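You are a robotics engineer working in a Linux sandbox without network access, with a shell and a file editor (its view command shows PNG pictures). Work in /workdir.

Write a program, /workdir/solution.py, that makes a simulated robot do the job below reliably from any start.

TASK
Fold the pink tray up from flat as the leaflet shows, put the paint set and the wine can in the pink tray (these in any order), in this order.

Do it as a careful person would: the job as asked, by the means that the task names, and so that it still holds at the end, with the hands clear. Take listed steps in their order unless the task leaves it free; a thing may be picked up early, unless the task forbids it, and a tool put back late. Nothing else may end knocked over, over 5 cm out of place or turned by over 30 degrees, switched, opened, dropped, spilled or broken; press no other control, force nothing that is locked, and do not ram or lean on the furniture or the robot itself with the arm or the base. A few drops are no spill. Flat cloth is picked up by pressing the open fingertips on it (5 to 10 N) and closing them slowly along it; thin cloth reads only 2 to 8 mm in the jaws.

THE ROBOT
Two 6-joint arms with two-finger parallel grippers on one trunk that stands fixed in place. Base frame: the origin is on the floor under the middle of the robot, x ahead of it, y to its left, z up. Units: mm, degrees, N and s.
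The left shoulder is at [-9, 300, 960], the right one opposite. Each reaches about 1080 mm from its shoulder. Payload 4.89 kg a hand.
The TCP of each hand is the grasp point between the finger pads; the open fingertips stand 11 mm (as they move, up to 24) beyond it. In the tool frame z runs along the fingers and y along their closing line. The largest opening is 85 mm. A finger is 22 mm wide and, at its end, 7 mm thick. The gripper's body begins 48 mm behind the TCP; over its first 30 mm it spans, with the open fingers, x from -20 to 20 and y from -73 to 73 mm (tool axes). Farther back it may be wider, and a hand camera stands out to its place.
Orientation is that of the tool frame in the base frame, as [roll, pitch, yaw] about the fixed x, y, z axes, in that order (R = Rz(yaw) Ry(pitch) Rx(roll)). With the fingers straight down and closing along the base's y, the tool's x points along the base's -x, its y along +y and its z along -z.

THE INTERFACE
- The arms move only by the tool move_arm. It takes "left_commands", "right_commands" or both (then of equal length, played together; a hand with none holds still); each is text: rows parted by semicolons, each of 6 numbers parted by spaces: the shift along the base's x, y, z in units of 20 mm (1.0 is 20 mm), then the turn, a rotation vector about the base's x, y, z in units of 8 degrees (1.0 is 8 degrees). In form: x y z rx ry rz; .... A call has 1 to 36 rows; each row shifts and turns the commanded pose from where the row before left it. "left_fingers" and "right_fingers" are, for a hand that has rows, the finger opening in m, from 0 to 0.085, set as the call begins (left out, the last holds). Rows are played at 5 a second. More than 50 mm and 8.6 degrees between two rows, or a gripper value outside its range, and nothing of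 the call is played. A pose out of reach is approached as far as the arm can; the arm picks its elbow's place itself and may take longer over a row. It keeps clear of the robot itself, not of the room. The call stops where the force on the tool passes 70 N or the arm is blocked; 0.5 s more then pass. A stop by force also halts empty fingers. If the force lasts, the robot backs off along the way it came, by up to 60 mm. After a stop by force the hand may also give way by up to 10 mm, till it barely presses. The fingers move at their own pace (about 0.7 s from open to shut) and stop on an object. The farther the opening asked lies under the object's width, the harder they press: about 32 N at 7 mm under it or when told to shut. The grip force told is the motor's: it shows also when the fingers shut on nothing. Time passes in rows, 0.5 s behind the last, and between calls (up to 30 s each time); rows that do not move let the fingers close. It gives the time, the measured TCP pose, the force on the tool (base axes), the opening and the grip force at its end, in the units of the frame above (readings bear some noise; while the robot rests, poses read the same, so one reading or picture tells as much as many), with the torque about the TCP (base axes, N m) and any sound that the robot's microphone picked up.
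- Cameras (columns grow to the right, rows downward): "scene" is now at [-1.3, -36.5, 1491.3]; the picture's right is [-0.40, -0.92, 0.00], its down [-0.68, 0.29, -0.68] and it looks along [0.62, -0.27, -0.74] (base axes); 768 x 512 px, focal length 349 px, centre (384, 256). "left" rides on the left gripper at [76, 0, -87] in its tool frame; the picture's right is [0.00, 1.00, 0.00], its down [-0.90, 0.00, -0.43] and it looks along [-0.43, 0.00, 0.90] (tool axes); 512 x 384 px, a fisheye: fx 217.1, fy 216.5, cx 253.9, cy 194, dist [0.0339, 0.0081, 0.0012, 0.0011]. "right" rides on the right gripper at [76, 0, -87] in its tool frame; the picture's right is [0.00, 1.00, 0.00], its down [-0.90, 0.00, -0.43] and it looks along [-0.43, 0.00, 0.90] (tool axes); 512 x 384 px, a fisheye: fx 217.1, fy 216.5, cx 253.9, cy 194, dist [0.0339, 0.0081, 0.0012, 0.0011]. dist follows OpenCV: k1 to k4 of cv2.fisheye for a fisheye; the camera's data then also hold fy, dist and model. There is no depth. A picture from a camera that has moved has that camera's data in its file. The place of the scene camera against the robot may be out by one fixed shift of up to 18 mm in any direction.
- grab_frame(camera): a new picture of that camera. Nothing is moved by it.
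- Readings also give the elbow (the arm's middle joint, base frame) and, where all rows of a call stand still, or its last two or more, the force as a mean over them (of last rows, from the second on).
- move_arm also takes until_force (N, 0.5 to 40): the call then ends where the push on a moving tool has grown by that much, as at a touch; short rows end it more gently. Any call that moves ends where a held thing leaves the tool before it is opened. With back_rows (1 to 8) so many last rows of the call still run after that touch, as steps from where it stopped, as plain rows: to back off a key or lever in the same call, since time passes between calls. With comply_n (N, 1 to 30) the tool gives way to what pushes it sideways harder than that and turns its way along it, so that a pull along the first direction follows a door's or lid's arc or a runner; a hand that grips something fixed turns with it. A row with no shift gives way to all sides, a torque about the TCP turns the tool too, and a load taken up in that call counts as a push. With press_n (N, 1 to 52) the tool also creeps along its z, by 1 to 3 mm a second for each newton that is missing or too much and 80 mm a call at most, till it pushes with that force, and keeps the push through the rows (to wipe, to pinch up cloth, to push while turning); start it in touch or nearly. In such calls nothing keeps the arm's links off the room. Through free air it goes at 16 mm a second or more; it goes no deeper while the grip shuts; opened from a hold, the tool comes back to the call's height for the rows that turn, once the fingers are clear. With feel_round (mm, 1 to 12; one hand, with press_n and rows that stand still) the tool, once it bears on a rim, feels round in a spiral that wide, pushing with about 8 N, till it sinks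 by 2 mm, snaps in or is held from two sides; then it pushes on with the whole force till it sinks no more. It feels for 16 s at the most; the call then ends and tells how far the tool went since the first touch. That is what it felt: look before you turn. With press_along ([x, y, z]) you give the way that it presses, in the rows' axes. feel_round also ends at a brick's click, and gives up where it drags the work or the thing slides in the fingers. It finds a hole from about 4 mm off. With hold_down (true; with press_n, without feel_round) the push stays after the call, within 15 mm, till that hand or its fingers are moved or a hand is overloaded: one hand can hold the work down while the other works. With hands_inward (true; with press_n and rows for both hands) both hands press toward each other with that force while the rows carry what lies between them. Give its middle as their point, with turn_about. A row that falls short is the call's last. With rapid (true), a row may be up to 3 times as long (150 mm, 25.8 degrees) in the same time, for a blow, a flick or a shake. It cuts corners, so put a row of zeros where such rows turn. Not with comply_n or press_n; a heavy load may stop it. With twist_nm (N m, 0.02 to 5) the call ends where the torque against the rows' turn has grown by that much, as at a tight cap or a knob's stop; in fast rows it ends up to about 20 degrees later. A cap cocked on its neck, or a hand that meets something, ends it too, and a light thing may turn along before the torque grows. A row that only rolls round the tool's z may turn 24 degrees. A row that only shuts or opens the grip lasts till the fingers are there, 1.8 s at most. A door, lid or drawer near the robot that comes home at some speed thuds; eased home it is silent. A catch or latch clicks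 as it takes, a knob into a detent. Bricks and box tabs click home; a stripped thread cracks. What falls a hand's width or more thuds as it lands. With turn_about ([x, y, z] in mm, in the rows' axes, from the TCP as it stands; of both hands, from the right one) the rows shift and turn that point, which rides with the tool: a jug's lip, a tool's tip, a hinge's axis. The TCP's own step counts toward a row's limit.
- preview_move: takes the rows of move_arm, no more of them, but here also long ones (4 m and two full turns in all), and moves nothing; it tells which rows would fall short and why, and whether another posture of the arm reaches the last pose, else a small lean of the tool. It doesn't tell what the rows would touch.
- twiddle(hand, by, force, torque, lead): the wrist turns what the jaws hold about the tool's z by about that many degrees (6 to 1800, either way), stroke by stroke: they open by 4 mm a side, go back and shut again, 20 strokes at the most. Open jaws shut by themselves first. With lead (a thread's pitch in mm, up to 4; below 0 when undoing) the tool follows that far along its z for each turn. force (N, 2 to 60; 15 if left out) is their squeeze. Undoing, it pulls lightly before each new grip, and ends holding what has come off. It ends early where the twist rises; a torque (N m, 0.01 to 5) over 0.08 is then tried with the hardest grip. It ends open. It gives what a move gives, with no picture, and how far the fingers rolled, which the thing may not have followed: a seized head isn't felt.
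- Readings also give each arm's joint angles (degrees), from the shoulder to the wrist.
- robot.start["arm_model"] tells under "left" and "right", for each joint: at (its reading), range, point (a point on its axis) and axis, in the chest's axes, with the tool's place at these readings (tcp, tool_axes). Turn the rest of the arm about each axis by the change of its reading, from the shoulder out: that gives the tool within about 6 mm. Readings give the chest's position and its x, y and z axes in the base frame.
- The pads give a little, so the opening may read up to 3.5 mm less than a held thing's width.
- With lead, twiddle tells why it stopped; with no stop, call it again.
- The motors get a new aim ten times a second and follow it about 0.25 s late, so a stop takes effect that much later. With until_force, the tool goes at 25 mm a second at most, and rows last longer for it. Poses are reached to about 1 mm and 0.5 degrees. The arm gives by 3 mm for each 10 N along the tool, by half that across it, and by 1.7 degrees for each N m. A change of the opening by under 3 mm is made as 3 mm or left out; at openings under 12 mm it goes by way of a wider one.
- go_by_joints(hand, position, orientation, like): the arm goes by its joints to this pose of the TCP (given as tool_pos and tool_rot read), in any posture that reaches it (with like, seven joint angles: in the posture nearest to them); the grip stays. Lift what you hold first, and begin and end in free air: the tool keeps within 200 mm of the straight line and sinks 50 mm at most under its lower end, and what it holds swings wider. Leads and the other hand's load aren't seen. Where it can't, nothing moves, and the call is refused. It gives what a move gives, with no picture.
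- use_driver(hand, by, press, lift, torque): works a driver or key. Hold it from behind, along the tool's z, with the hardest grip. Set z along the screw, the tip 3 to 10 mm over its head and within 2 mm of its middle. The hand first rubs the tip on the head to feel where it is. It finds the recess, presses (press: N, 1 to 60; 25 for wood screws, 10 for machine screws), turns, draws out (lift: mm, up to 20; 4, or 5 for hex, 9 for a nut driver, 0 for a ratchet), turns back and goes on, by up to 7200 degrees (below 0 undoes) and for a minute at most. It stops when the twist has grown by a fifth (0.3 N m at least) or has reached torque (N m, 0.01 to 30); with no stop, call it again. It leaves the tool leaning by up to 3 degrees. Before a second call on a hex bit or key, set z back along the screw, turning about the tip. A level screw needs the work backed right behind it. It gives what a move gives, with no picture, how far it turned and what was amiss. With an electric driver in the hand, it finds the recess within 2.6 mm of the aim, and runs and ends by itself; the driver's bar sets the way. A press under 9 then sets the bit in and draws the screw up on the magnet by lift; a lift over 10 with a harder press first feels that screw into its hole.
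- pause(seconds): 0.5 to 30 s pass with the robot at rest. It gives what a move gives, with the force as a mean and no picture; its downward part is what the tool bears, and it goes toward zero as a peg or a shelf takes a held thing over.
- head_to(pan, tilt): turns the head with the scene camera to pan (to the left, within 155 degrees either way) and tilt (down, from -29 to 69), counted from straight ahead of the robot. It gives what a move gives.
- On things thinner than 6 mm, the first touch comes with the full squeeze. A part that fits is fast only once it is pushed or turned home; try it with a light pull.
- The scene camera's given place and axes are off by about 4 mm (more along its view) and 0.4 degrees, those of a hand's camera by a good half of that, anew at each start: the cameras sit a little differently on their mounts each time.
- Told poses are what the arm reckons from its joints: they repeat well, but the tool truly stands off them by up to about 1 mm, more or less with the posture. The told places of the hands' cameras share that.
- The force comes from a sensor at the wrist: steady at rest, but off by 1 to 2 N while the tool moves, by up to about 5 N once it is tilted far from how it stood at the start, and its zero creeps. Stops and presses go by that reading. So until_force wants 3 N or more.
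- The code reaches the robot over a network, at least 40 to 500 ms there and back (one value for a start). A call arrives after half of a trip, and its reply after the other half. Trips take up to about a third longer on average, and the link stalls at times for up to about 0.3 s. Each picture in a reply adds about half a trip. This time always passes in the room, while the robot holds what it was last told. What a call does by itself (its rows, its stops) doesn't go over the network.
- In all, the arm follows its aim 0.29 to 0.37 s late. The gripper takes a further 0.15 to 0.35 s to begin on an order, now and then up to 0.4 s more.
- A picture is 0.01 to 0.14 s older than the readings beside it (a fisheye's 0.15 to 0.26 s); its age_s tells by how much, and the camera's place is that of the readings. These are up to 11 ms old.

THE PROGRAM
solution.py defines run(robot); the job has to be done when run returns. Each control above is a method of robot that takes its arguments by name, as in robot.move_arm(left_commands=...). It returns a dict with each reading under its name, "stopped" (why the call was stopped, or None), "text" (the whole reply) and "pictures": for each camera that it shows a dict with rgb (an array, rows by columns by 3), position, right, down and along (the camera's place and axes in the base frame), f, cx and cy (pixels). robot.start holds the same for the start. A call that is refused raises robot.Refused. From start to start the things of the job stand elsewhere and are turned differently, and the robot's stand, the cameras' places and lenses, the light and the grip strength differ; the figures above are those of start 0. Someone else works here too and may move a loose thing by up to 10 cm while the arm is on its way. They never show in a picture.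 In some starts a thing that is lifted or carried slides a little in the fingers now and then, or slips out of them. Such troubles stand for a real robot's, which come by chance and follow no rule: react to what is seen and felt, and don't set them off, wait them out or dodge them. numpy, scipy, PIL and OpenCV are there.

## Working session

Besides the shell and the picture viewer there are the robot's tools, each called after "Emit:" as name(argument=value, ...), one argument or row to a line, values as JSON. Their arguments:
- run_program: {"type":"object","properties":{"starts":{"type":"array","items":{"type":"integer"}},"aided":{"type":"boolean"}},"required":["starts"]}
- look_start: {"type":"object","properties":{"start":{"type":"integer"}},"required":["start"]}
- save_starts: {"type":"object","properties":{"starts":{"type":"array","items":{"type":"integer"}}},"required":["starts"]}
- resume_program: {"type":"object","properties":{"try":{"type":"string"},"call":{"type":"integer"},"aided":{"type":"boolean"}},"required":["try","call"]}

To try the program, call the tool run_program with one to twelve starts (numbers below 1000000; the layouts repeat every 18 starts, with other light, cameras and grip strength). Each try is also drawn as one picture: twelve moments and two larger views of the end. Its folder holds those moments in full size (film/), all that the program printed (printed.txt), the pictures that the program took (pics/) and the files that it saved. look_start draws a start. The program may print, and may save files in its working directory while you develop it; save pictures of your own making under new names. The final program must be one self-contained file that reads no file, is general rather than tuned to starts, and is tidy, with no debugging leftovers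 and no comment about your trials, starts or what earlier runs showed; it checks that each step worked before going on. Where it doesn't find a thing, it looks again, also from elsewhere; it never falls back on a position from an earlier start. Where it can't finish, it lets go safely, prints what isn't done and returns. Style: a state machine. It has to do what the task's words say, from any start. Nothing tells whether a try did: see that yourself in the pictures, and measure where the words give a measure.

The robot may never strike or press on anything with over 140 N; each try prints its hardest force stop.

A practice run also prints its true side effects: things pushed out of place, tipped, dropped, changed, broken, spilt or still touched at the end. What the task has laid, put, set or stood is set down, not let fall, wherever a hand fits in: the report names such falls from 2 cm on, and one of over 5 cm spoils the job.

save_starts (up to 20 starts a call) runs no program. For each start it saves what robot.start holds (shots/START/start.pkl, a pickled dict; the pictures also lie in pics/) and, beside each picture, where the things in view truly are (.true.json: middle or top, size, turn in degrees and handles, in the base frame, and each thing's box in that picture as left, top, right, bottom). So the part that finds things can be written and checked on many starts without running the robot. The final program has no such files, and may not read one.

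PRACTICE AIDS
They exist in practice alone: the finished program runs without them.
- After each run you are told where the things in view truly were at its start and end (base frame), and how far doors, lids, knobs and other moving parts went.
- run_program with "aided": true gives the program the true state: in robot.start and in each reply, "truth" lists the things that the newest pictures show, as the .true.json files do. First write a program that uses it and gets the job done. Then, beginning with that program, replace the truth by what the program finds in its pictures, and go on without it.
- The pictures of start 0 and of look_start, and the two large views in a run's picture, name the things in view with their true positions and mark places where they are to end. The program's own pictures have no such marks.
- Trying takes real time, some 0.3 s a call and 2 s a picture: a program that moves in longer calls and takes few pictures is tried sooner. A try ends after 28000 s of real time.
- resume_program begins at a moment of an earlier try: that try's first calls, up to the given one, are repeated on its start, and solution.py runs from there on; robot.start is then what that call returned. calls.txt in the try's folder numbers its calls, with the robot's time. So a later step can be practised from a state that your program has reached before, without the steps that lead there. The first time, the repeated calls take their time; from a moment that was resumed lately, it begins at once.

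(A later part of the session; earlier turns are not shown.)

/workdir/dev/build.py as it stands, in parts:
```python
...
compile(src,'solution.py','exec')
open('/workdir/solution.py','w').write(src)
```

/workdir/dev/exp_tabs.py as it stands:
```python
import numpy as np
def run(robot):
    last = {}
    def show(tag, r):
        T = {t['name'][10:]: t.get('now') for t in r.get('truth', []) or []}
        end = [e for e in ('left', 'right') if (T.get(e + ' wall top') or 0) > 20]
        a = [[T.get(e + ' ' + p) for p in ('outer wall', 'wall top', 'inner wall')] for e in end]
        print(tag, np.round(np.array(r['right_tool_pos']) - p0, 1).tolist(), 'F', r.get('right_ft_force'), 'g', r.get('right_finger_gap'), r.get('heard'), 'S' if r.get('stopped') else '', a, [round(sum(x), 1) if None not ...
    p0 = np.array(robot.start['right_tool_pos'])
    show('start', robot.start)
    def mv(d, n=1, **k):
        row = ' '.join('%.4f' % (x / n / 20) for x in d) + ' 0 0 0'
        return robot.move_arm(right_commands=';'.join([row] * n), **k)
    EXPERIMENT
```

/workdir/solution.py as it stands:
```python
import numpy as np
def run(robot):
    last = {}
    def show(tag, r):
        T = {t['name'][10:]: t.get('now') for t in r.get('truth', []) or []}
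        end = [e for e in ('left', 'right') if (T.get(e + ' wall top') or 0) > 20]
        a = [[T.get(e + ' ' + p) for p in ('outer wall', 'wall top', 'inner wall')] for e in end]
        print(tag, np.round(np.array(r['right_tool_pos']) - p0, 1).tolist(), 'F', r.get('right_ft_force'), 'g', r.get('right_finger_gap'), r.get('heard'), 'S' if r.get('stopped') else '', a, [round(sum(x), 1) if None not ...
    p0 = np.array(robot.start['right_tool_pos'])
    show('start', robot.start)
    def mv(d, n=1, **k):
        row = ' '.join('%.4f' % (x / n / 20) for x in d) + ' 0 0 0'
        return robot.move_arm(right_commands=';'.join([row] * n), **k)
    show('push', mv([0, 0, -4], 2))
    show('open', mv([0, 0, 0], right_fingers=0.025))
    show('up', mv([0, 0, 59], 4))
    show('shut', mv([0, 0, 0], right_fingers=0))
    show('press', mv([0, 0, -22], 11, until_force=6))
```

Emit:
resume_program(
  try="041_start186",
  call=153,
  aided=true,
)

```text
start 186: the program ran to its end; ended at 376 s after 5 calls; force stops 0; side effects: kit tray is still touched; kit tray right roll is still touched; picture: runs/046_start186/film.png
truly, at the start (base frame, mm): pink tray middle [746.0, -159.0, 741.0], turned 33.0 degrees; paint set middle [391.0, -169.0, 758.0], turned 42.0 degrees; pink tray inside top [744.0, -156.0, 742.0], turned 33.0 degrees; wine can middle [1006.0, -242.0, 787.0], turned -49.0 degrees; leaflet middle [626.0, 177.0, 873.0], turned -14.0 degrees; pink tray left front ear middle [682.0, -316.0, 741.0], turned to 0.0 degrees (shut 90.0, open 0.0); pink tray back wall middle [693.0, -78.0, 741.0], turned to 0.0 degrees (shut 90.0, open 0.0); pink tray left inner wall middle [585.0, -266.0, 741.0], turned to 0.0 degrees (shut 90.0, open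 0.0); pink tray left wall top middle [608.0, -250.0, 741.0], turned to 0.0 degrees (shut 90.0, open 0.0); pink tray right back ear middle [811.0, -2.0, 741.0], turned to 0.0 degrees (shut 90.0, open 0.0); pink tray left outer wall middle [632.0, -235.0, 741.0], turned to 0.0 degrees (shut 90.0, open 0.0); pink tray left back ear middle [577.0, -157.0, 741.0], turned to 0.0 degrees (shut 90.0, open 0.0); pink tray front wall middle [800.0, -240.0, 741.0], turned to 0.0 degrees (shut 90.0, open 0.0); pink tray right outer wall middle [861.0, -84.0, 741.0], turned to 0.0 degrees (shut 90.0, open 0.0); pink tray right wall top middle [884.0, -68.0, 741.0], turned to 0.0 degrees (shut 90.0, open 0.0); pink tray right inner wall middle [908.0, -53.0, 741.0], turned to 0.0 degrees (shut 90.0, open 0.0)
truly, at the end (base frame, mm): pink tray middle [677.0, -284.0, 741.0], turned -89.0 degrees; paint set middle [391.0, -169.0, 758.0], turned 42.0 degrees; pink tray inside top [681.0, -284.0, 742.0], turned -89.0 degrees; wine can middle [1006.0, -242.0, 787.0], turned -49.0 degrees; pink tray right wall top middle [679.0, -392.0, 793.0], turned to 88.7 degrees (shut 90.0, open 0.0); pink tray right inner wall middle [679.0, -390.0, 767.0], turned to 90.5 degrees (shut 90.0, open 0.0); pink tray right outer wall middle [679.0, -395.0, 767.0], turned to 89.5 degrees (shut 90.0, open 0.0); pink tray right back ear middle [719.0, -392.0, 767.0], turned to 89.6 degrees (shut 90.0, open 0.0); pink tray left back ear middle [717.0, -173.0, 767.0], turned to 87.6 degrees (shut 90.0, open 0.0); pink tray left front ear middle [635.0, -171.0, 767.0], turned to 82.2 degrees (shut 90.0, open 0.0); pink tray left outer wall middle [676.0, -147.0, 741.0], turned to 0.1 degrees (shut 90.0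, open 0.0); pink tray back wall middle [750.0, -283.0, 767.0], turned to 86.8 degrees (shut 90.0, open 0.0); pink tray front wall middle [605.0, -285.0, 767.0], turned to 86.8 degrees (shut 90.0, open 0.0); pink tray left wall top middle [675.0, -118.0, 741.0], turned to 0.0 degrees (shut 90.0, open 0.0); pink tray left inner wall middle [675.0, -90.0, 741.0], turned to 0.0 degrees (shut 90.0, open 0.0); leaflet middle [626.0, 177.0, 873.0], turned -14.0 degrees
truly, parts that move: pink tray left front ear turns from 90 (shut) to 0 (open) degrees: 0 at the start, -27.7 to 144.4 on the way, 82.2 at the end; pink tray back wall turns from 90 (shut) to 0 (open) degrees: 0 at the start, 0 to 150.2 on the way, 86.8 at the end; pink tray left inner wall turns from 90 (shut) to 0 (open) degrees: 0 at the start, 0 to 0 on the way, 0 at the end; pink tray left wall top turns from 90 (shut) to 0 (open) degrees: 0 at the start, 0 to 0 on the way, 0 at the end; pink tray right back ear turns from 90 (shut) to 0 (open) degrees: 0 at the start, -27.7 to 144.9 on the way, 89.6 at the end; pink tray left outer wall turns from 90 (shut) to 0 (open) degrees: 0 at the start, -1.8 to 0.3 on the way, 0.1 at the end; pink tray left back ear turns from 90 (shut) to 0 (open) degrees: 0 at the start, -27.7 to 153.3 on the way, 87.6 at the end; pink tray front wall turns from 90 (shut) to 0 (open) degrees: 0 at the start, 0 to 150.1 on the way, 86.8 at the end
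start [0.0, 0.0, 0.0] F [-0.2, -3.8, 3.0] g 6.5 None  [[90.3, 72.6, 107.6]] [270.5] 86.1 86.1
push [0.1, 0.0, -0.1] F [-3.0, -4.1, 11.1] g 6.5 None  [[90.3, 72.8, 107.5]] [270.6] 86.1 86.1
open [0.7, -0.3, -0.2] F [0.3, 0.0, 1.2] g 25.1 None  [[89.5, 79.5, 99.6]] [268.6] 86.1 86.1
up [0.3, 2.5, 54.5] F [0.2, 0.5, 0.7] g 25.1 None  [[89.5, 80.1, 99.1]] [268.7] 86.1 86.1
shut [0.0, 2.7, 54.9] F [0.1, 0.5, 0.3] g 0.0 None  [[89.5, 80.2, 98.9]] [268.6] 86.1 86.1
press [0.0, 2.1, 37.8] F [1.5, -0.4, 3.8] g 0.0 click, click S [[89.5, 88.7, 90.5]] [268.7] 86.8 86.8
```

Emit:
resume_program(
  try="041_start184",
  call=139,
  aided=true,
)

```text
start 184: the program ran to its end; ended at 365 s after 5 calls; force stops 0; side effects: kit tray is still touched; kit tray right roll is still touched; picture: runs/047_start184/film.png
truly, at the start (base frame, mm): pink tray middle [696.0, -11.0, 741.0], turned 163.0 degrees; paint set middle [368.0, -4.0, 758.0], turned 134.0 degrees; pink tray inside top [694.0, -15.0, 742.0], turned 163.0 degrees; wine can middle [999.0, 54.0, 787.0], turned 112.0 degrees; leaflet middle [674.0, 272.0, 873.0], turned -2.0 degrees; pink tray back wall middle [668.0, -104.0, 741.0], turned to -0.0 degrees (shut 90.0, open 0.0); pink tray right back ear middle [534.0, -62.0, 741.0], turned to -0.0 degrees (shut 90.0, open 0.0); pink tray left back ear middle [802.0, -142.0, 741.0], turned to -0.0 degrees (shut 90.0, open 0.0); pink tray right front ear middle [589.0, 121.0, 741.0], turned to -0.0 degrees (shut 90.0, open 0.0); pink tray right outer wall middle [564.0, 29.0, 741.0], turned to 0.0 degrees (shut 90.0, open 0.0); pink tray front wall middle [723.0, 82.0, 741.0], turned to -0.0 degrees (shut 90.0, open 0.0); pink tray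 left outer wall middle [827.0, -50.0, 741.0], turned to 0.0 degrees (shut 90.0, open 0.0); pink tray right wall top middle [537.0, 37.0, 741.0], turned to -0.0 degrees (shut 90.0, open 0.0); pink tray left wall top middle [854.0, -58.0, 741.0], turned to -0.0 degrees (shut 90.0, open 0.0); pink tray right inner wall middle [511.0, 45.0, 741.0], turned to -0.0 degrees (shut 90.0, open 0.0); pink tray left inner wall middle [881.0, -66.0, 741.0], turned to -0.0 degrees (shut 90.0, open 0.0)
truly, at the end (base frame, mm): pink tray middle [666.0, -131.0, 741.0], turned -89.0 degrees; paint set middle [368.0, -4.0, 758.0], turned 134.0 degrees; pink tray inside top [670.0, -131.0, 742.0], turned -89.0 degrees; wine can middle [999.0, 54.0, 787.0], turned 112.0 degrees; pink tray right wall top middle [668.0, -240.0, 794.0], turned to 73.2 degrees (shut 90.0, open 0.0); pink tray right inner wall middle [668.0, -237.0, 769.0], turned to 105.6 degrees (shut 90.0, open 0.0); pink tray right outer wall middle [668.0, -242.0, 767.0], turned to 89.6 degrees (shut 90.0, open 0.0); pink tray right front ear middle [627.0, -241.0, 768.0], turned to 89.6 degrees (shut 90.0, open 0.0); pink tray right back ear middle [709.0, -239.0, 768.0], turned to 89.6 degrees (shut 90.0, open 0.0); pink tray left back ear middle [704.0, -19.0, 768.0], turned to 84.6 degrees (shut 90.0, open 0.0); pink tray left front ear middle [622.0, -20.0, 768.0], turned to 83.8 degrees (shut 90.0, open 0.0); pink tray left outer wall middle [663.0, 6.0, 741.0], turned to 0.1 degrees (shut 90.0, open 0.0); pink tray back wall middle [738.0, -130.0, 767.0], turned to 86.1 degrees (shut 90.0, open 0.0); pink tray front wall middle [593.0, -133.0, 767.0], turned to 86.2 degrees (shut 90.0, open 0.0); pink tray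 left wall top middle [662.0, 34.0, 741.0], turned to -0.0 degrees (shut 90.0, open 0.0); pink tray left inner wall middle [661.0, 62.0, 741.0], turned to -0.0 degrees (shut 90.0, open 0.0)
truly, parts that move: pink tray back wall turns from 90 (shut) to 0 (open) degrees: -0 at the start, -0 to 151.2 on the way, 86.1 at the end; pink tray right back ear turns from 90 (shut) to 0 (open) degrees: -0 at the start, -32.4 to 145.6 on the way, 89.6 at the end; pink tray left back ear turns from 90 (shut) to 0 (open) degrees: -0 at the start, -32.4 to 147.7 on the way, 84.6 at the end; pink tray right front ear turns from 90 (shut) to 0 (open) degrees: -0 at the start, -31.8 to 151.1 on the way, 89.6 at the end; pink tray right outer wall turns from 90 (shut) to 0 (open) degrees: 0 at the start, -0.9 to 90.5 on the way, 89.6 at the end; pink tray front wall turns from 90 (shut) to 0 (open) degrees: -0 at the start, -0.1 to 151.1 on the way, 86.2 at the end; pink tray left outer wall turns from 90 (shut) to 0 (open) degrees: 0 at the start, -1.9 to 0.3 on the way, 0.1 at the end; pink tray right wall top turns from 90 (shut) to 0 (open) degrees: -0 at the start, -0 to 103.8 on the way, 73.2 at the end
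start [0.0, 0.0, 0.0] F [-0.9, -3.9, -0.1] g 6.4 None  [[90.4, 71.4, 108.8]] [270.6] 86.2 86.1
push [0.1, 0.1, -0.1] F [-2.7, -4.8, 11.7] g 6.4 None  [[90.5, 71.5, 108.7]] [270.7] 86.2 86.1
open [0.5, 0.1, -0.2] F [-0.3, 0.3, 0.2] g 25.3 None  [[89.6, 73.2, 105.6]] [268.4] 86.2 86.1
up [-0.2, 2.4, 55.2] F [-0.7, 0.1, 0.2] g 25.3 None  [[89.6, 73.2, 105.6]] [268.4] 86.2 86.1
shut [0.0, 2.6, 54.8] F [-0.6, 0.0, 0.0] g 0.0 None  [[89.6, 73.1, 105.6]] [268.3] 86.2 86.1
press [0.2, 2.2, 39.1] F [-0.1, 0.3, 0.9] g 0.0 None S [[89.6, 73.2, 105.6]] [268.4] 86.2 86.1
```

Emit:
resume_program(
  try="041_start180",
  call=145,
  aided=true,
)

```text
start 180: the program ran to its end; ended at 367 s after 5 calls; force stops 0; side effects: kit tray is still touched; kit tray right roll is still touched; picture: runs/048_start180/film.png
truly, at the start (base frame, mm): pink tray middle [683.0, -288.0, 741.0], turned 122.0 degrees; paint set middle [457.0, -98.0, 758.0], turned -148.0 degrees; pink tray inside top [679.0, -291.0, 742.0], turned 122.0 degrees; wine can middle [930.0, -568.0, 787.0], turned 149.0 degrees; pink tray right front ear middle [688.0, -119.0, 741.0], turned to -0.0 degrees (shut 90.0, open 0.0); pink tray right inner wall middle [579.0, -125.0, 741.0], turned to -0.0 degrees (shut 90.0, open 0.0); pink tray right wall top middle [594.0, -149.0, 741.0], turned to -0.0 degrees (shut 90.0, open 0.0); pink tray right outer wall middle [609.0, -173.0, 741.0], turned to 0.0 degrees (shut 90.0, open 0.0); pink tray left back ear middle [677.0, -458.0, 741.0], turned to -0.0 degrees (shut 90.0, open 0.0); pink tray right back ear middle [527.0, -221.0, 741.0], turned to -0.0 degrees (shut 90.0, open 0.0); pink tray back wall middle [601.0, -340.0,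 741.0], turned to -0.0 degrees (shut 90.0, open 0.0); leaflet middle [934.0, -170.0, 873.0], turned -50.0 degrees; pink tray front wall middle [765.0, -236.0, 741.0], turned to -0.0 degrees (shut 90.0, open 0.0); pink tray left outer wall middle [756.0, -404.0, 741.0], turned to 0.0 degrees (shut 90.0, open 0.0); pink tray left wall top middle [771.0, -428.0, 741.0], turned to -0.0 degrees (shut 90.0, open 0.0); pink tray left inner wall middle [786.0, -451.0, 741.0], turned to -0.0 degrees (shut 90.0, open 0.0)
truly, at the end (base frame, mm): pink tray middle [554.0, -393.0, 741.0], turned -131.0 degrees; paint set middle [457.0, -98.0, 758.0], turned -148.0 degrees; pink tray inside top [557.0, -396.0, 742.0], turned -131.0 degrees; wine can middle [930.0, -568.0, 787.0], turned 149.0 degrees; pink tray right wall top middle [482.0, -475.0, 794.0], turned to 73.2 degrees (shut 90.0, open 0.0); pink tray right inner wall middle [484.0, -472.0, 769.0], turned to 105.4 degrees (shut 90.0, open 0.0); pink tray right outer wall middle [480.0, -476.0, 767.0], turned to 89.6 degrees (shut 90.0, open 0.0); pink tray right front ear middle [451.0, -447.0, 768.0], turned to 89.6 degrees (shut 90.0, open 0.0); pink tray right back ear middle [513.0, -502.0, 768.0], turned to 89.6 degrees (shut 90.0, open 0.0); pink tray left front ear middle [598.0, -280.0, 768.0], turned to 79.4 degrees (shut 90.0, open 0.0); pink tray left back ear middle [658.0, -337.0, 768.0], turned to 85.9 degrees (shut 90.0, open 0.0); pink tray front wall middle [499.0, -345.0, 767.0], turned to 86.1 degrees (shut 90.0, open 0.0); pink tray left outer wall middle [644.0, -290.0, 741.0], turned to 0.1 degrees (shut 90.0, open 0.0); pink tray back wall middle [608.0, -441.0, 767.0], turned to 86.1 degrees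 (shut 90.0, open 0.0); pink tray left wall top middle [663.0, -269.0, 741.0], turned to -0.0 degrees (shut 90.0, open 0.0); pink tray left inner wall middle [681.0, -248.0, 741.0], turned to -0.0 degrees (shut 90.0, open 0.0)
truly, parts that move: pink tray right front ear turns from 90 (shut) to 0 (open) degrees: -0 at the start, -27.7 to 151.8 on the way, 89.6 at the end; pink tray right inner wall turns from 90 (shut) to 0 (open) degrees: -0 at the start, -0 to 107.6 on the way, 105.4 at the end; pink tray right wall top turns from 90 (shut) to 0 (open) degrees: -0 at the start, -0 to 100.9 on the way, 73.2 at the end; pink tray right outer wall turns from 90 (shut) to 0 (open) degrees: 0 at the start, -0.4 to 90 on the way, 89.6 at the end; pink tray left back ear turns from 90 (shut) to 0 (open) degrees: -0 at the start, -27.7 to 150.4 on the way, 85.9 at the end; pink tray right back ear turns from 90 (shut) to 0 (open) degrees: -0 at the start, -27.7 to 142.9 on the way, 89.6 at the end; pink tray back wall turns from 90 (shut) to 0 (open) degrees: -0 at the start, -0 to 149.8 on the way, 86.1 at the end; pink tray front wall turns from 90 (shut) to 0 (open) degrees: -0 at the start, -0 to 150.1 on the way, 86.1 at the end
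start [0.0, 0.0, 0.0] F [0.9, -0.8, 0.1] g 6.3 None  [[90.0, 72.6, 107.6]] [270.2] 86.1 86.1
push [0.1, 0.0, -0.2] F [-2.1, 0.0, 10.8] g 6.3 None  [[90.0, 72.7, 107.6]] [270.3] 86.1 86.1
open [0.3, 0.2, -0.4] F [0.9, 0.8, 0.5] g 25.2 None  [[89.6, 73.2, 105.5]] [268.3] 86.1 86.1
up [0.7, 0.2, 55.6] F [0.1, 0.7, 0.5] g 25.2 None  [[89.6, 73.2, 105.5]] [268.3] 86.1 86.1
shut [0.4, 0.5, 55.0] F [0.3, 0.6, 0.7] g 0.0 None  [[89.6, 73.2, 105.4]] [268.2] 86.1 86.1
press [-0.1, 0.4, 39.4] F [0.5, -0.1, 1.1] g 0.0 None S [[89.6, 73.2, 105.4]] [268.2] 86.1 86.1
```

```bash
cd /workdir; python - <<'E'
s=open('/workdir/dev/exp_tabs.py').read().replace('    EXPERIMENT','''    yaw = np.radians(robot.start['right_tool_rot'][2])
    out = np.array([-np.sin(yaw), np.cos(yaw), 0])
    out *= np.sign(out @ (p0 - robot.start['left_tool_pos']))
    Z = np.array([0, 0, 1.])
    show('open', mv([0, 0, 0], right_fingers=0.025))
    show('near', mv(7 * out, 2))
    for i in range(6):
        show('stroke', mv(1 * out - 1.5 * Z, 1))
    show('back', mv(-13 * out, 2))
    show('up', mv([0, 0, 64], 4))
    show('shut', mv([0, 0, 0], right_fingers=0))
    show('press', mv([0, 0, -22], 11, until_force=6))
''')
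open('/workdir/solution.py','w').write(s)
E
```

```text
(no output)
```

Emit:
resume_program(
  try="041_start184",
  call=139,
  aided=true,
)

```text
start 184: the program ran to its end; ended at 372 s after 12 calls; force stops 0; side effects: kit tray is still touched; kit tray right roll is still touched; picture: runs/049_start184/film.png
truly, at the start (base frame, mm): pink tray middle [696.0, -11.0, 741.0], turned 163.0 degrees; paint set middle [368.0, -4.0, 758.0], turned 134.0 degrees; pink tray inside top [694.0, -15.0, 742.0], turned 163.0 degrees; wine can middle [999.0, 54.0, 787.0], turned 112.0 degrees; leaflet middle [674.0, 272.0, 873.0], turned -2.0 degrees; pink tray back wall middle [668.0, -104.0, 741.0], turned to -0.0 degrees (shut 90.0, open 0.0); pink tray right back ear middle [534.0, -62.0, 741.0], turned to -0.0 degrees (shut 90.0, open 0.0); pink tray left back ear middle [802.0, -142.0, 741.0], turned to -0.0 degrees (shut 90.0, open 0.0); pink tray right front ear middle [589.0, 121.0, 741.0], turned to -0.0 degrees (shut 90.0, open 0.0); pink tray right outer wall middle [564.0, 29.0, 741.0], turned to 0.0 degrees (shut 90.0, open 0.0); pink tray front wall middle [723.0, 82.0, 741.0], turned to -0.0 degrees (shut 90.0, open 0.0); pink tray left outer wall middle [827.0, -50.0, 741.0], turned to 0.0 degrees (shut 90.0, open 0.0); pink tray right wall top middle [537.0, 37.0, 741.0], turned to -0.0 degrees (shut 90.0, open 0.0); pink tray left wall top middle [854.0, -58.0, 741.0], turned to -0.0 degrees (shut 90.0, open 0.0); pink tray right inner wall middle [511.0, 45.0, 741.0], turned to -0.0 degrees (shut 90.0, open 0.0); pink tray left inner wall middle [881.0, -66.0, 741.0], turned to -0.0 degrees (shut 90.0, open 0.0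)
truly, at the end (base frame, mm): pink tray middle [666.0, -132.0, 741.0], turned -89.0 degrees; paint set middle [368.0, -4.0, 758.0], turned 134.0 degrees; pink tray inside top [670.0, -132.0, 742.0], turned -89.0 degrees; wine can middle [999.0, 54.0, 787.0], turned 112.0 degrees; pink tray right wall top middle [668.0, -240.0, 794.0], turned to 73.2 degrees (shut 90.0, open 0.0); pink tray right inner wall middle [668.0, -237.0, 769.0], turned to 105.5 degrees (shut 90.0, open 0.0); pink tray right outer wall middle [668.0, -243.0, 767.0], turned to 89.6 degrees (shut 90.0, open 0.0); pink tray right front ear middle [627.0, -241.0, 768.0], turned to 89.6 degrees (shut 90.0, open 0.0); pink tray left back ear middle [704.0, -19.0, 768.0], turned to 84.6 degrees (shut 90.0, open 0.0); pink tray left front ear middle [622.0, -21.0, 768.0], turned to 83.8 degrees (shut 90.0, open 0.0); pink tray left outer wall middle [663.0, 5.0, 741.0], turned to 0.1 degrees (shut 90.0, open 0.0); pink tray back wall middle [738.0, -130.0, 767.0], turned to 86.1 degrees (shut 90.0, open 0.0); pink tray front wall middle [593.0, -133.0, 767.0], turned to 86.2 degrees (shut 90.0, open 0.0); pink tray left wall top middle [662.0, 34.0, 741.0], turned to -0.0 degrees (shut 90.0, open 0.0); pink tray left inner wall middle [662.0, 62.0, 741.0], turned to -0.0 degrees (shut 90.0, open 0.0); leaflet middle [674.0, 272.0, 873.0], turned -2.0 degrees
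truly, parts that move: pink tray back wall turns from 90 (shut) to 0 (open) degrees: -0 at the start, -0 to 86.1 on the way, 86.1 at the end; pink tray right back ear turns from 90 (shut) to 0 (open) degrees: -0 at the start, -0 to -0 on the way, -0 at the end; pink tray left back ear turns from 90 (shut) to 0 (open) degrees: -0 at the start, -0 to 84.7 on the way, 84.6 at the end; pink tray right front ear turns from 90 (shut) to 0 (open) degrees: -0 at the start, -0 to 89.9 on the way, 89.6 at the end; pink tray right outer wall turns from 90 (shut) to 0 (open) degrees: 0 at the start, 0 to 90.4 on the way, 89.6 at the end; pink tray front wall turns from 90 (shut) to 0 (open) degrees: -0 at the start, -0 to 86.2 on the way, 86.2 at the end; pink tray left outer wall turns from 90 (shut) to 0 (open) degrees: 0 at the start, 0 to 0.1 on the way, 0.1 at the end; pink tray right wall top turns from 90 (shut) to 0 (open) degrees: -0 at the start, -0 to 73.2 on the way, 73.2 at the end
start [0.0, 0.0, 0.0] F [-0.9, -3.9, -0.1] g 6.4 None  [[90.4, 71.4, 108.8]] [270.6] 86.2 86.1
open [0.2, 0.1, 0.0] F [-0.8, -0.1, 0.3] g 25.3 None  [[89.6, 73.2, 105.6]] [268.4] 86.2 86.1
near [-0.1, -4.6, -1.0] F [-0.6, 0.6, 0.6] g 25.3 None  [[89.6, 73.2, 105.6]] [268.4] 86.2 86.1
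stroke [0.4, -5.4, -1.9] F [0.1, 0.8, 0.0] g 25.3 None  [[89.6, 73.2, 105.6]] [268.4] 86.2 86.1
stroke [0.0, -6.3, -3.8] F [-0.4, 0.4, 0.7] g 25.3 None  [[89.6, 73.2, 105.6]] [268.4] 86.2 86.1
stroke [-0.1, -7.3, -5.7] F [-0.6, 0.3, 0.5] g 25.3 None  [[89.6, 73.2, 105.6]] [268.4] 86.2 86.1
stroke [0.0, -8.7, -6.7] F [0.0, 1.4, 0.7] g 25.3 None  [[89.7, 73.1, 105.6]] [268.4] 86.2 86.1
stroke [-0.3, -9.1, -7.6] F [-0.2, 2.8, 2.5] g 25.5 None  [[89.7, 73.1, 105.6]] [268.4] 86.2 86.1
stroke [0.2, -9.2, -8.6] F [0.1, 3.9, 1.7] g 25.5 None  [[89.7, 73.1, 105.7]] [268.5] 86.2 86.1
back [0.4, 1.9, -9.9] F [-0.3, 0.2, 0.4] g 25.3 None  [[89.6, 73.1, 105.7]] [268.4] 86.2 86.1
up [-0.3, 2.3, 54.3] F [-0.2, 0.1, 0.5] g 25.3 None  [[89.6, 73.1, 105.7]] [268.4] 86.2 86.1
shut [-0.7, 2.4, 54.6] F [-0.5, 0.5, 0.6] g 0.0 None  [[89.6, 73.1, 105.6]] [268.3] 86.2 86.1
press [-0.7, 2.0, 38.7] F [-0.6, 0.3, 0.5] g 0.0 None S [[89.6, 73.2, 105.5]] [268.3] 86.2 86.1
```

Emit:
resume_program(
  try="041_start180",
  call=145,
  aided=true,
)

```text
start 180: the program ran to its end; ended at 373 s after 12 calls; force stops 0; side effects: kit tray is still touched; picture: runs/050_start180/film.png
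truly, at the start (base frame, mm): pink tray middle [683.0, -288.0, 741.0], turned 122.0 degrees; paint set middle [457.0, -98.0, 758.0], turned -148.0 degrees; pink tray inside top [679.0, -291.0, 742.0], turned 122.0 degrees; wine can middle [930.0, -568.0, 787.0], turned 149.0 degrees; pink tray right front ear middle [688.0, -119.0, 741.0], turned to -0.0 degrees (shut 90.0, open 0.0); pink tray right inner wall middle [579.0, -125.0, 741.0], turned to -0.0 degrees (shut 90.0, open 0.0); pink tray right wall top middle [594.0, -149.0, 741.0], turned to -0.0 degrees (shut 90.0, open 0.0); pink tray right outer wall middle [609.0, -173.0, 741.0], turned to 0.0 degrees (shut 90.0, open 0.0); pink tray left back ear middle [677.0, -458.0, 741.0], turned to -0.0 degrees (shut 90.0, open 0.0); pink tray right back ear middle [527.0, -221.0, 741.0], turned to -0.0 degrees (shut 90.0, open 0.0); pink tray back wall middle [601.0, -340.0, 741.0], turned to -0.0 degrees (shut 90.0, open 0.0); leaflet middle [934.0, -170.0, 873.0], turned -50.0 degrees; pink tray front wall middle [765.0, -236.0, 741.0], turned to -0.0 degrees (shut 90.0, open 0.0); pink tray left outer wall middle [756.0, -404.0, 741.0], turned to 0.0 degrees (shut 90.0, open 0.0); pink tray left wall top middle [771.0, -428.0, 741.0], turned to -0.0 degrees (shut 90.0, open 0.0); pink tray left inner wall middle [786.0, -451.0, 741.0], turned to -0.0 degrees (shut 90.0, open 0.0)
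truly, at the end (base frame, mm): pink tray middle [554.0, -393.0, 741.0], turned -131.0 degrees; paint set middle [457.0, -98.0, 758.0], turned -148.0 degrees; pink tray inside top [557.0, -396.0, 742.0], turned -131.0 degrees; wine can middle [930.0, -568.0, 787.0], turned 149.0 degrees; pink tray right wall top middle [482.0, -475.0, 794.0], turned to 73.2 degrees (shut 90.0, open 0.0); pink tray right inner wall middle [483.0, -473.0, 769.0], turned to 105.6 degrees (shut 90.0, open 0.0); pink tray right outer wall middle [480.0, -476.0, 767.0], turned to 89.6 degrees (shut 90.0, open 0.0); pink tray right front ear middle [451.0, -447.0, 768.0], turned to 89.6 degrees (shut 90.0, open 0.0); pink tray left front ear middle [598.0, -280.0, 768.0], turned to 79.4 degrees (shut 90.0, open 0.0); pink tray left back ear middle [658.0, -337.0, 768.0], turned to 85.9 degrees (shut 90.0, open 0.0); pink tray front wall middle [499.0, -345.0, 767.0], turned to 86.1 degrees (shut 90.0, open 0.0); pink tray left outer wall middle [644.0, -291.0, 741.0], turned to 0.1 degrees (shut 90.0, open 0.0); pink tray back wall middle [608.0, -441.0, 767.0], turned to 86.1 degrees (shut 90.0, open 0.0); pink tray left wall top middle [663.0, -269.0, 741.0], turned to -0.0 degrees (shut 90.0, open 0.0); pink tray left inner wall middle [681.0, -248.0, 741.0], turned to -0.0 degrees (shut 90.0, open 0.0); leaflet middle [934.0, -170.0, 873.0], turned -50.0 degrees
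truly, parts that move: pink tray right front ear turns from 90 (shut) to 0 (open) degrees: -0 at the start, -0 to 89.7 on the way, 89.6 at the end; pink tray right inner wall turns from 90 (shut) to 0 (open) degrees: -0 at the start, -0 to 107.6 on the way, 105.6 at the end; pink tray right wall top turns from 90 (shut) to 0 (open) degrees: -0 at the start, -0 to 73.2 on the way, 73.2 at the end; pink tray right outer wall turns from 90 (shut) to 0 (open) degrees: 0 at the start, 0 to 90 on the way, 89.6 at the end; pink tray left back ear turns from 90 (shut) to 0 (open) degrees: -0 at the start, -0 to 85.9 on the way, 85.9 at the end; pink tray right back ear turns from 90 (shut) to 0 (open) degrees: -0 at the start, -0 to -0 on the way, -0 at the end; pink tray back wall turns from 90 (shut) to 0 (open) degrees: -0 at the start, -0 to 86.1 on the way, 86.1 at the end; pink tray front wall turns from 90 (shut) to 0 (open) degrees: -0 at the start, -0 to 86.1 on the way, 86.1 at the end
start [0.0, 0.0, 0.0] F [0.9, -0.8, 0.1] g 6.3 None  [[90.0, 72.6, 107.6]] [270.2] 86.1 86.1
open [0.5, -0.1, 0.4] F [0.8, 0.2, -0.2] g 25.2 None  [[89.6, 73.2, 105.5]] [268.3] 86.1 86.1
near [-4.2, -5.1, 0.1] F [1.5, 0.2, 1.3] g 25.2 None  [[89.6, 73.2, 105.5]] [268.3] 86.1 86.1
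stroke [-5.0, -5.9, -1.6] F [1.1, 0.6, 1.0] g 25.2 None  [[89.6, 73.2, 105.5]] [268.3] 86.1 86.1
stroke [-5.4, -6.5, -2.9] F [1.5, 1.1, 1.2] g 25.2 None  [[89.6, 73.2, 105.5]] [268.3] 86.1 86.1
stroke [-5.5, -6.5, -4.0] F [2.2, 2.4, 2.6] g 25.6 None  [[89.6, 73.2, 105.5]] [268.3] 86.1 86.1
stroke [-5.7, -7.0, -4.9] F [4.7, 1.9, 3.1] g 25.6 None  [[89.6, 73.2, 105.6]] [268.4] 86.1 86.1
stroke [-5.9, -7.1, -5.3] F [4.0, 6.0, 5.6] g 26.0 None  [[89.6, 73.2, 105.6]] [268.4] 86.1 86.1
stroke [-6.0, -7.5, -6.5] F [7.4, 5.6, 7.1] g 26.5 None  [[89.6, 73.2, 105.6]] [268.4] 86.1 86.1
back [0.1, 0.6, -9.0] F [0.2, -0.1, -0.2] g 25.2 None  [[89.6, 73.1, 105.7]] [268.4] 86.1 86.1
up [0.2, 1.1, 54.9] F [0.8, -0.3, 0.0] g 25.2 None  [[89.6, 73.1, 105.7]] [268.4] 86.1 86.1
shut [0.4, 0.2, 55.4] F [0.6, 0.3, -0.3] g 0.0 None  [[89.6, 73.1, 105.7]] [268.4] 86.1 86.1
press [0.2, 1.2, 39.4] F [0.9, -0.1, 0.7] g 0.0 None S [[89.6, 73.2, 105.6]] [268.4] 86.1 86.1
```

```bash
cd /workdir; python - <<'E'
s=open('/workdir/dev/exp_tabs.py').read().replace('    EXPERIMENT','''    yaw = np.radians(robot.start['right_tool_rot'][2])
    out = np.array([-np.sin(yaw), np.cos(yaw), 0])
    out *= np.sign(out @ (p0 - robot.start['left_tool_pos']))
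    Z = np.array([0, 0, 1.])
    show('open', mv([0, 0, 0], right_fingers=0.025))
    show('near', mv(7 * out - 10 * Z, 2))
    n = 0
    for i in range(9):
        r = mv(1 * out, 1); n += 1
        show('push', r)
        if -out @ r['right_ft_force'] > 11: break
    for i in range(4):
        show('ease', mv(-1 * out, 3)); n -= 1
    show('back', mv(-(7 + n) * out, 2))
    show('up', mv([0, 0, 65], 4))
    show('shut', mv([0, 0, 0], right_fingers=0))
    show('press', mv([0, 0, -22], 11, until_force=6))
''')
open('/workdir/solution.py','w').write(s)
E
```

```text
(no output)
```

Emit:
resume_program(
  try="041_start184",
  call=139,
  aided=true,
)

```text
start 184: the program ran to its end; ended at 381 s after 19 calls; force stops 0; side effects: kit tray is still touched; kit tray right roll is still touched; picture: runs/051_start184/film.png
truly, at the start (base frame, mm): pink tray middle [696.0, -11.0, 741.0], turned 163.0 degrees; paint set middle [368.0, -4.0, 758.0], turned 134.0 degrees; pink tray inside top [694.0, -15.0, 742.0], turned 163.0 degrees; wine can middle [999.0, 54.0, 787.0], turned 112.0 degrees; leaflet middle [674.0, 272.0, 873.0], turned -2.0 degrees; pink tray back wall middle [668.0, -104.0, 741.0], turned to -0.0 degrees (shut 90.0, open 0.0); pink tray right back ear middle [534.0, -62.0, 741.0], turned to -0.0 degrees (shut 90.0, open 0.0); pink tray left back ear middle [802.0, -142.0, 741.0], turned to -0.0 degrees (shut 90.0, open 0.0); pink tray right front ear middle [589.0, 121.0, 741.0], turned to -0.0 degrees (shut 90.0, open 0.0); pink tray right outer wall middle [564.0, 29.0, 741.0], turned to 0.0 degrees (shut 90.0, open 0.0); pink tray front wall middle [723.0, 82.0, 741.0], turned to -0.0 degrees (shut 90.0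, open 0.0); pink tray left outer wall middle [827.0, -50.0, 741.0], turned to 0.0 degrees (shut 90.0, open 0.0); pink tray right wall top middle [537.0, 37.0, 741.0], turned to -0.0 degrees (shut 90.0, open 0.0); pink tray left wall top middle [854.0, -58.0, 741.0], turned to -0.0 degrees (shut 90.0, open 0.0); pink tray right inner wall middle [511.0, 45.0, 741.0], turned to -0.0 degrees (shut 90.0, open 0.0); pink tray left inner wall middle [881.0, -66.0, 741.0], turned to -0.0 degrees (shut 90.0, open 0.0)
truly, at the end (base frame, mm): pink tray middle [666.0, -132.0, 741.0], turned -89.0 degrees; paint set middle [368.0, -4.0, 758.0], turned 134.0 degrees; pink tray inside top [670.0, -132.0, 742.0], turned -89.0 degrees; wine can middle [999.0, 54.0, 787.0], turned 112.0 degrees; pink tray right wall top middle [668.0, -241.0, 793.0], turned to 89.2 degrees (shut 90.0, open 0.0); pink tray right inner wall middle [668.0, -238.0, 767.0], turned to 90.0 degrees (shut 90.0, open 0.0); pink tray right outer wall middle [668.0, -243.0, 767.0], turned to 89.5 degrees (shut 90.0, open 0.0); pink tray left back ear middle [704.0, -20.0, 767.0], turned to 84.6 degrees (shut 90.0, open 0.0); pink tray left front ear middle [622.0, -21.0, 767.0], turned to 83.8 degrees (shut 90.0, open 0.0); pink tray left outer wall middle [663.0, 5.0, 741.0], turned to 0.1 degrees (shut 90.0, open 0.0); pink tray back wall middle [738.0, -131.0, 767.0], turned to 86.5 degrees (shut 90.0, open 0.0); pink tray front wall middle [593.0, -134.0, 767.0], turned to 86.6 degrees (shut 90.0, open 0.0); pink tray left wall top middle [662.0, 33.0, 741.0], turned to -0.0 degrees (shut 90.0, open 0.0); pink tray left inner wall middle [662.0, 61.0, 741.0], turned to -0.0 degrees (shut 90.0, open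 0.0); leaflet middle [674.0, 272.0, 873.0], turned -2.0 degrees
truly, parts that move: pink tray back wall turns from 90 (shut) to 0 (open) degrees: -0 at the start, -0 to 86.5 on the way, 86.5 at the end; pink tray right back ear turns from 90 (shut) to 0 (open) degrees: -0 at the start, -0 to -0 on the way, -0 at the end; pink tray left back ear turns from 90 (shut) to 0 (open) degrees: -0 at the start, -0 to 84.7 on the way, 84.6 at the end; pink tray right front ear turns from 90 (shut) to 0 (open) degrees: -0 at the start, -0 to 89.9 on the way, 89.6 at the end; pink tray right outer wall turns from 90 (shut) to 0 (open) degrees: 0 at the start, 0 to 90.4 on the way, 89.5 at the end; pink tray front wall turns from 90 (shut) to 0 (open) degrees: -0 at the start, -0 to 86.6 on the way, 86.6 at the end; pink tray left outer wall turns from 90 (shut) to 0 (open) degrees: 0 at the start, 0 to 0.1 on the way, 0.1 at the end; pink tray right wall top turns from 90 (shut) to 0 (open) degrees: -0 at the start, -0 to 89.2 on the way, 89.2 at the end
start [0.0, 0.0, 0.0] F [-0.9, -3.9, -0.1] g 6.4 None  [[90.4, 71.4, 108.8]] [270.6] 86.2 86.1
open [0.2, 0.1, 0.0] F [-0.8, -0.1, 0.3] g 25.3 None  [[89.6, 73.2, 105.6]] [268.4] 86.2 86.1
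near [-0.1, -4.6, -10.7] F [-0.5, 0.5, 0.6] g 25.3 None  [[89.6, 73.2, 105.6]] [268.4] 86.2 86.1
push [-0.1, -5.6, -10.2] F [-0.7, 0.4, 0.6] g 25.3 None  [[89.6, 73.2, 105.6]] [268.4] 86.2 86.1
push [0.5, -6.5, -10.6] F [-0.7, 0.4, 0.3] g 25.3 None  [[89.6, 73.2, 105.6]] [268.4] 86.2 86.1
push [0.3, -7.5, -10.6] F [-0.5, 0.4, 0.2] g 25.3 None  [[89.6, 73.2, 105.6]] [268.4] 86.2 86.1
push [-0.2, -8.4, -11.1] F [-0.1, 0.7, 0.4] g 25.3 None  [[89.6, 73.1, 105.6]] [268.3] 86.2 86.1
push [-0.4, -8.8, -11.0] F [0.1, 2.4, -0.1] g 25.5 None  [[89.7, 73.1, 105.7]] [268.5] 86.2 86.1
push [0.0, -9.1, -10.9] F [-2.2, 5.1, -0.3] g 26.0 None  [[89.7, 73.0, 105.8]] [268.5] 86.2 86.1
push [-0.1, -10.4, -10.9] F [0.2, 3.6, -0.4] g 25.5 None  [[89.7, 75.0, 105.3]] [270.0] 86.2 86.1
push [-0.1, -10.7, -11.0] F [1.1, 5.9, -0.6] g 26.0 None  [[89.7, 75.2, 105.1]] [270.0] 86.2 86.1
push [-0.4, -11.0, -11.1] F [0.6, 8.5, -0.6] g 26.5 None  [[89.7, 75.3, 105.0]] [270.0] 86.2 86.1
ease [-0.2, -10.9, -11.1] F [-1.8, 6.5, -0.4] g 26.0 None  [[89.7, 75.6, 104.7]] [270.0] 86.2 86.1
ease [-0.2, -10.8, -11.0] F [0.6, 4.7, -0.8] g 25.5 None  [[89.7, 75.9, 104.4]] [270.0] 86.2 86.1
ease [0.2, -10.6, -10.9] F [-1.1, 1.9, -0.4] g 25.3 None  [[89.7, 76.9, 103.5]] [270.1] 86.2 86.1
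ease [-0.1, -10.5, -10.6] F [0.1, 0.8, -0.1] g 25.3 None  [[89.6, 79.7, 100.6]] [269.9] 86.2 86.1
back [0.0, 2.0, -10.7] F [-0.8, 0.1, 0.1] g 25.3 None  [[89.5, 80.8, 98.3]] [268.6] 86.2 86.1
up [-0.1, 2.5, 54.2] F [-0.6, -0.3, 0.4] g 25.3 None  [[89.5, 80.9, 98.3]] [268.7] 86.2 86.1
shut [-0.3, 1.5, 54.4] F [-0.2, 0.4, 0.6] g 0.0 None  [[89.5, 80.9, 98.2]] [268.6] 86.2 86.1
press [-0.4, 2.2, 37.6] F [0.0, 0.6, 1.0] g 0.0 click, click S [[89.4, 89.2, 90.0]] [268.6] 86.6 86.5
```

Emit:
resume_program(
  try="041_start180",
  call=145,
  aided=true,
)

```text
start 180: the program ran to its end; ended at 381 s after 18 calls; force stops 0; side effects: kit tray is still touched; picture: runs/052_start180/film.png
truly, at the start (base frame, mm): pink tray middle [683.0, -288.0, 741.0], turned 122.0 degrees; paint set middle [457.0, -98.0, 758.0], turned -148.0 degrees; pink tray inside top [679.0, -291.0, 742.0], turned 122.0 degrees; wine can middle [930.0, -568.0, 787.0], turned 149.0 degrees; pink tray right front ear middle [688.0, -119.0, 741.0], turned to -0.0 degrees (shut 90.0, open 0.0); pink tray right inner wall middle [579.0, -125.0, 741.0], turned to -0.0 degrees (shut 90.0, open 0.0); pink tray right wall top middle [594.0, -149.0, 741.0], turned to -0.0 degrees (shut 90.0, open 0.0); pink tray right outer wall middle [609.0, -173.0, 741.0], turned to 0.0 degrees (shut 90.0, open 0.0); pink tray left back ear middle [677.0, -458.0, 741.0], turned to -0.0 degrees (shut 90.0, open 0.0); pink tray right back ear middle [527.0, -221.0, 741.0], turned to -0.0 degrees (shut 90.0, open 0.0); pink tray back wall middle [601.0, -340.0, 741.0], turned to -0.0 degrees (shut 90.0, open 0.0); leaflet middle [934.0, -170.0, 873.0], turned -50.0 degrees; pink tray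 front wall middle [765.0, -236.0, 741.0], turned to -0.0 degrees (shut 90.0, open 0.0); pink tray left outer wall middle [756.0, -404.0, 741.0], turned to 0.0 degrees (shut 90.0, open 0.0); pink tray left wall top middle [771.0, -428.0, 741.0], turned to -0.0 degrees (shut 90.0, open 0.0); pink tray left inner wall middle [786.0, -451.0, 741.0], turned to -0.0 degrees (shut 90.0, open 0.0)
truly, at the end (base frame, mm): pink tray middle [553.0, -393.0, 741.0], turned -132.0 degrees; paint set middle [457.0, -98.0, 758.0], turned -148.0 degrees; pink tray inside top [556.0, -396.0, 742.0], turned -132.0 degrees; wine can middle [930.0, -568.0, 787.0], turned 149.0 degrees; pink tray right wall top middle [481.0, -475.0, 793.0], turned to 88.8 degrees (shut 90.0, open 0.0); pink tray right inner wall middle [483.0, -473.0, 767.0], turned to 90.4 degrees (shut 90.0, open 0.0); pink tray right outer wall middle [480.0, -476.0, 767.0], turned to 89.4 degrees (shut 90.0, open 0.0); pink tray left front ear middle [598.0, -280.0, 767.0], turned to 79.4 degrees (shut 90.0, open 0.0); pink tray left back ear middle [657.0, -338.0, 768.0], turned to 85.9 degrees (shut 90.0, open 0.0); pink tray front wall middle [499.0, -345.0, 767.0], turned to 86.4 degrees (shut 90.0, open 0.0); pink tray left outer wall middle [644.0, -291.0, 741.0], turned to 0.1 degrees (shut 90.0, open 0.0); pink tray back wall middle [608.0, -441.0, 767.0], turned to 86.4 degrees (shut 90.0, open 0.0); pink tray left wall top middle [663.0, -270.0, 741.0], turned to -0.0 degrees (shut 90.0, open 0.0); pink tray left inner wall middle [681.0, -249.0, 741.0], turned to -0.0 degrees (shut 90.0, open 0.0); leaflet middle [934.0, -170.0, 873.0], turned -50.0 degrees
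truly, parts that move: pink tray right front ear turns from 90 (shut) to 0 (open) degrees: -0 at the start, -0 to 89.7 on the way, 89.6 at the end; pink tray right inner wall turns from 90 (shut) to 0 (open) degrees: -0 at the start, -0 to 107.6 on the way, 90.4 at the end; pink tray right wall top turns from 90 (shut) to 0 (open) degrees: -0 at the start, -0 to 88.8 on the way, 88.8 at the end; pink tray right outer wall turns from 90 (shut) to 0 (open) degrees: 0 at the start, 0 to 90 on the way, 89.4 at the end; pink tray left back ear turns from 90 (shut) to 0 (open) degrees: -0 at the start, -0 to 85.9 on the way, 85.9 at the end; pink tray right back ear turns from 90 (shut) to 0 (open) degrees: -0 at the start, -0 to -0 on the way, -0 at the end; pink tray back wall turns from 90 (shut) to 0 (open) degrees: -0 at the start, -0 to 86.4 on the way, 86.4 at the end; pink tray front wall turns from 90 (shut) to 0 (open) degrees: -0 at the start, -0 to 86.4 on the way, 86.4 at the end
start [0.0, 0.0, 0.0] F [0.9, -0.8, 0.1] g 6.3 None  [[90.0, 72.6, 107.6]] [270.2] 86.1 86.1
open [0.5, -0.1, 0.4] F [0.8, 0.2, -0.2] g 25.2 None  [[89.6, 73.2, 105.5]] [268.3] 86.1 86.1
near [-4.1, -5.1, -10.2] F [1.3, 0.2, 1.6] g 25.2 None  [[89.6, 73.2, 105.5]] [268.3] 86.1 86.1
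push [-4.8, -6.0, -9.7] F [1.3, 0.3, 1.0] g 25.2 None  [[89.6, 73.2, 105.5]] [268.3] 86.1 86.1
push [-4.9, -6.0, -9.8] F [1.2, 0.5, 1.1] g 25.2 None  [[89.6, 73.2, 105.5]] [268.3] 86.1 86.1
push [-5.2, -6.6, -10.3] F [2.4, 2.7, -0.3] g 25.6 None  [[89.6, 73.1, 105.5]] [268.2] 86.1 86.1
push [-5.6, -6.8, -10.3] F [5.0, 2.2, -0.4] g 25.6 None  [[89.7, 73.0, 105.8]] [268.5] 86.1 86.1
push [-6.6, -7.6, -10.2] F [3.8, 4.2, -0.4] g 25.6 None  [[89.7, 75.2, 105.2]] [270.1] 86.1 86.1
push [-6.9, -7.9, -10.3] F [6.4, 6.0, -1.0] g 26.0 None  [[89.7, 75.2, 105.1]] [270.0] 86.1 86.1
push [-7.0, -7.9, -10.3] F [6.9, 6.8, -0.9] g 26.0 None  [[89.7, 75.2, 105.1]] [270.0] 86.1 86.1
push [-7.3, -8.1, -10.2] F [7.9, 9.6, -1.0] g 26.5 None  [[89.7, 75.2, 105.1]] [270.0] 86.1 86.1
ease [-7.4, -8.2, -10.2] F [7.6, 9.2, -1.0] g 26.5 None  [[89.7, 75.2, 105.1]] [270.0] 86.1 86.1
ease [-7.4, -8.1, -10.2] F [7.3, 7.1, -1.1] g 26.5 None  [[89.7, 75.2, 105.1]] [270.0] 86.1 86.1
ease [-7.1, -7.9, -10.2] F [4.6, 5.0, 0.0] g 25.6 None  [[89.7, 75.3, 105.0]] [270.0] 86.1 86.1
ease [-7.0, -7.8, -10.1] F [3.9, 4.7, 0.0] g 25.6 None  [[89.7, 75.5, 104.9]] [270.1] 86.1 86.1
back [0.2, 0.1, -9.6] F [0.0, 0.3, 0.7] g 25.2 None  [[89.5, 78.6, 100.5]] [268.6] 86.1 86.1
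up [0.4, 0.3, 55.6] F [1.2, 0.7, -0.1] g 25.2 None  [[89.5, 79.3, 99.8]] [268.6] 86.1 86.1
shut [0.0, 0.5, 54.7] F [1.3, 0.5, -0.2] g 0.0 None  [[89.5, 79.4, 99.7]] [268.6] 86.1 86.1
press [-0.1, 0.9, 38.3] F [0.7, -0.1, 1.5] g 0.0 click, click S [[89.4, 88.8, 90.4]] [268.6] 86.4 86.3
```

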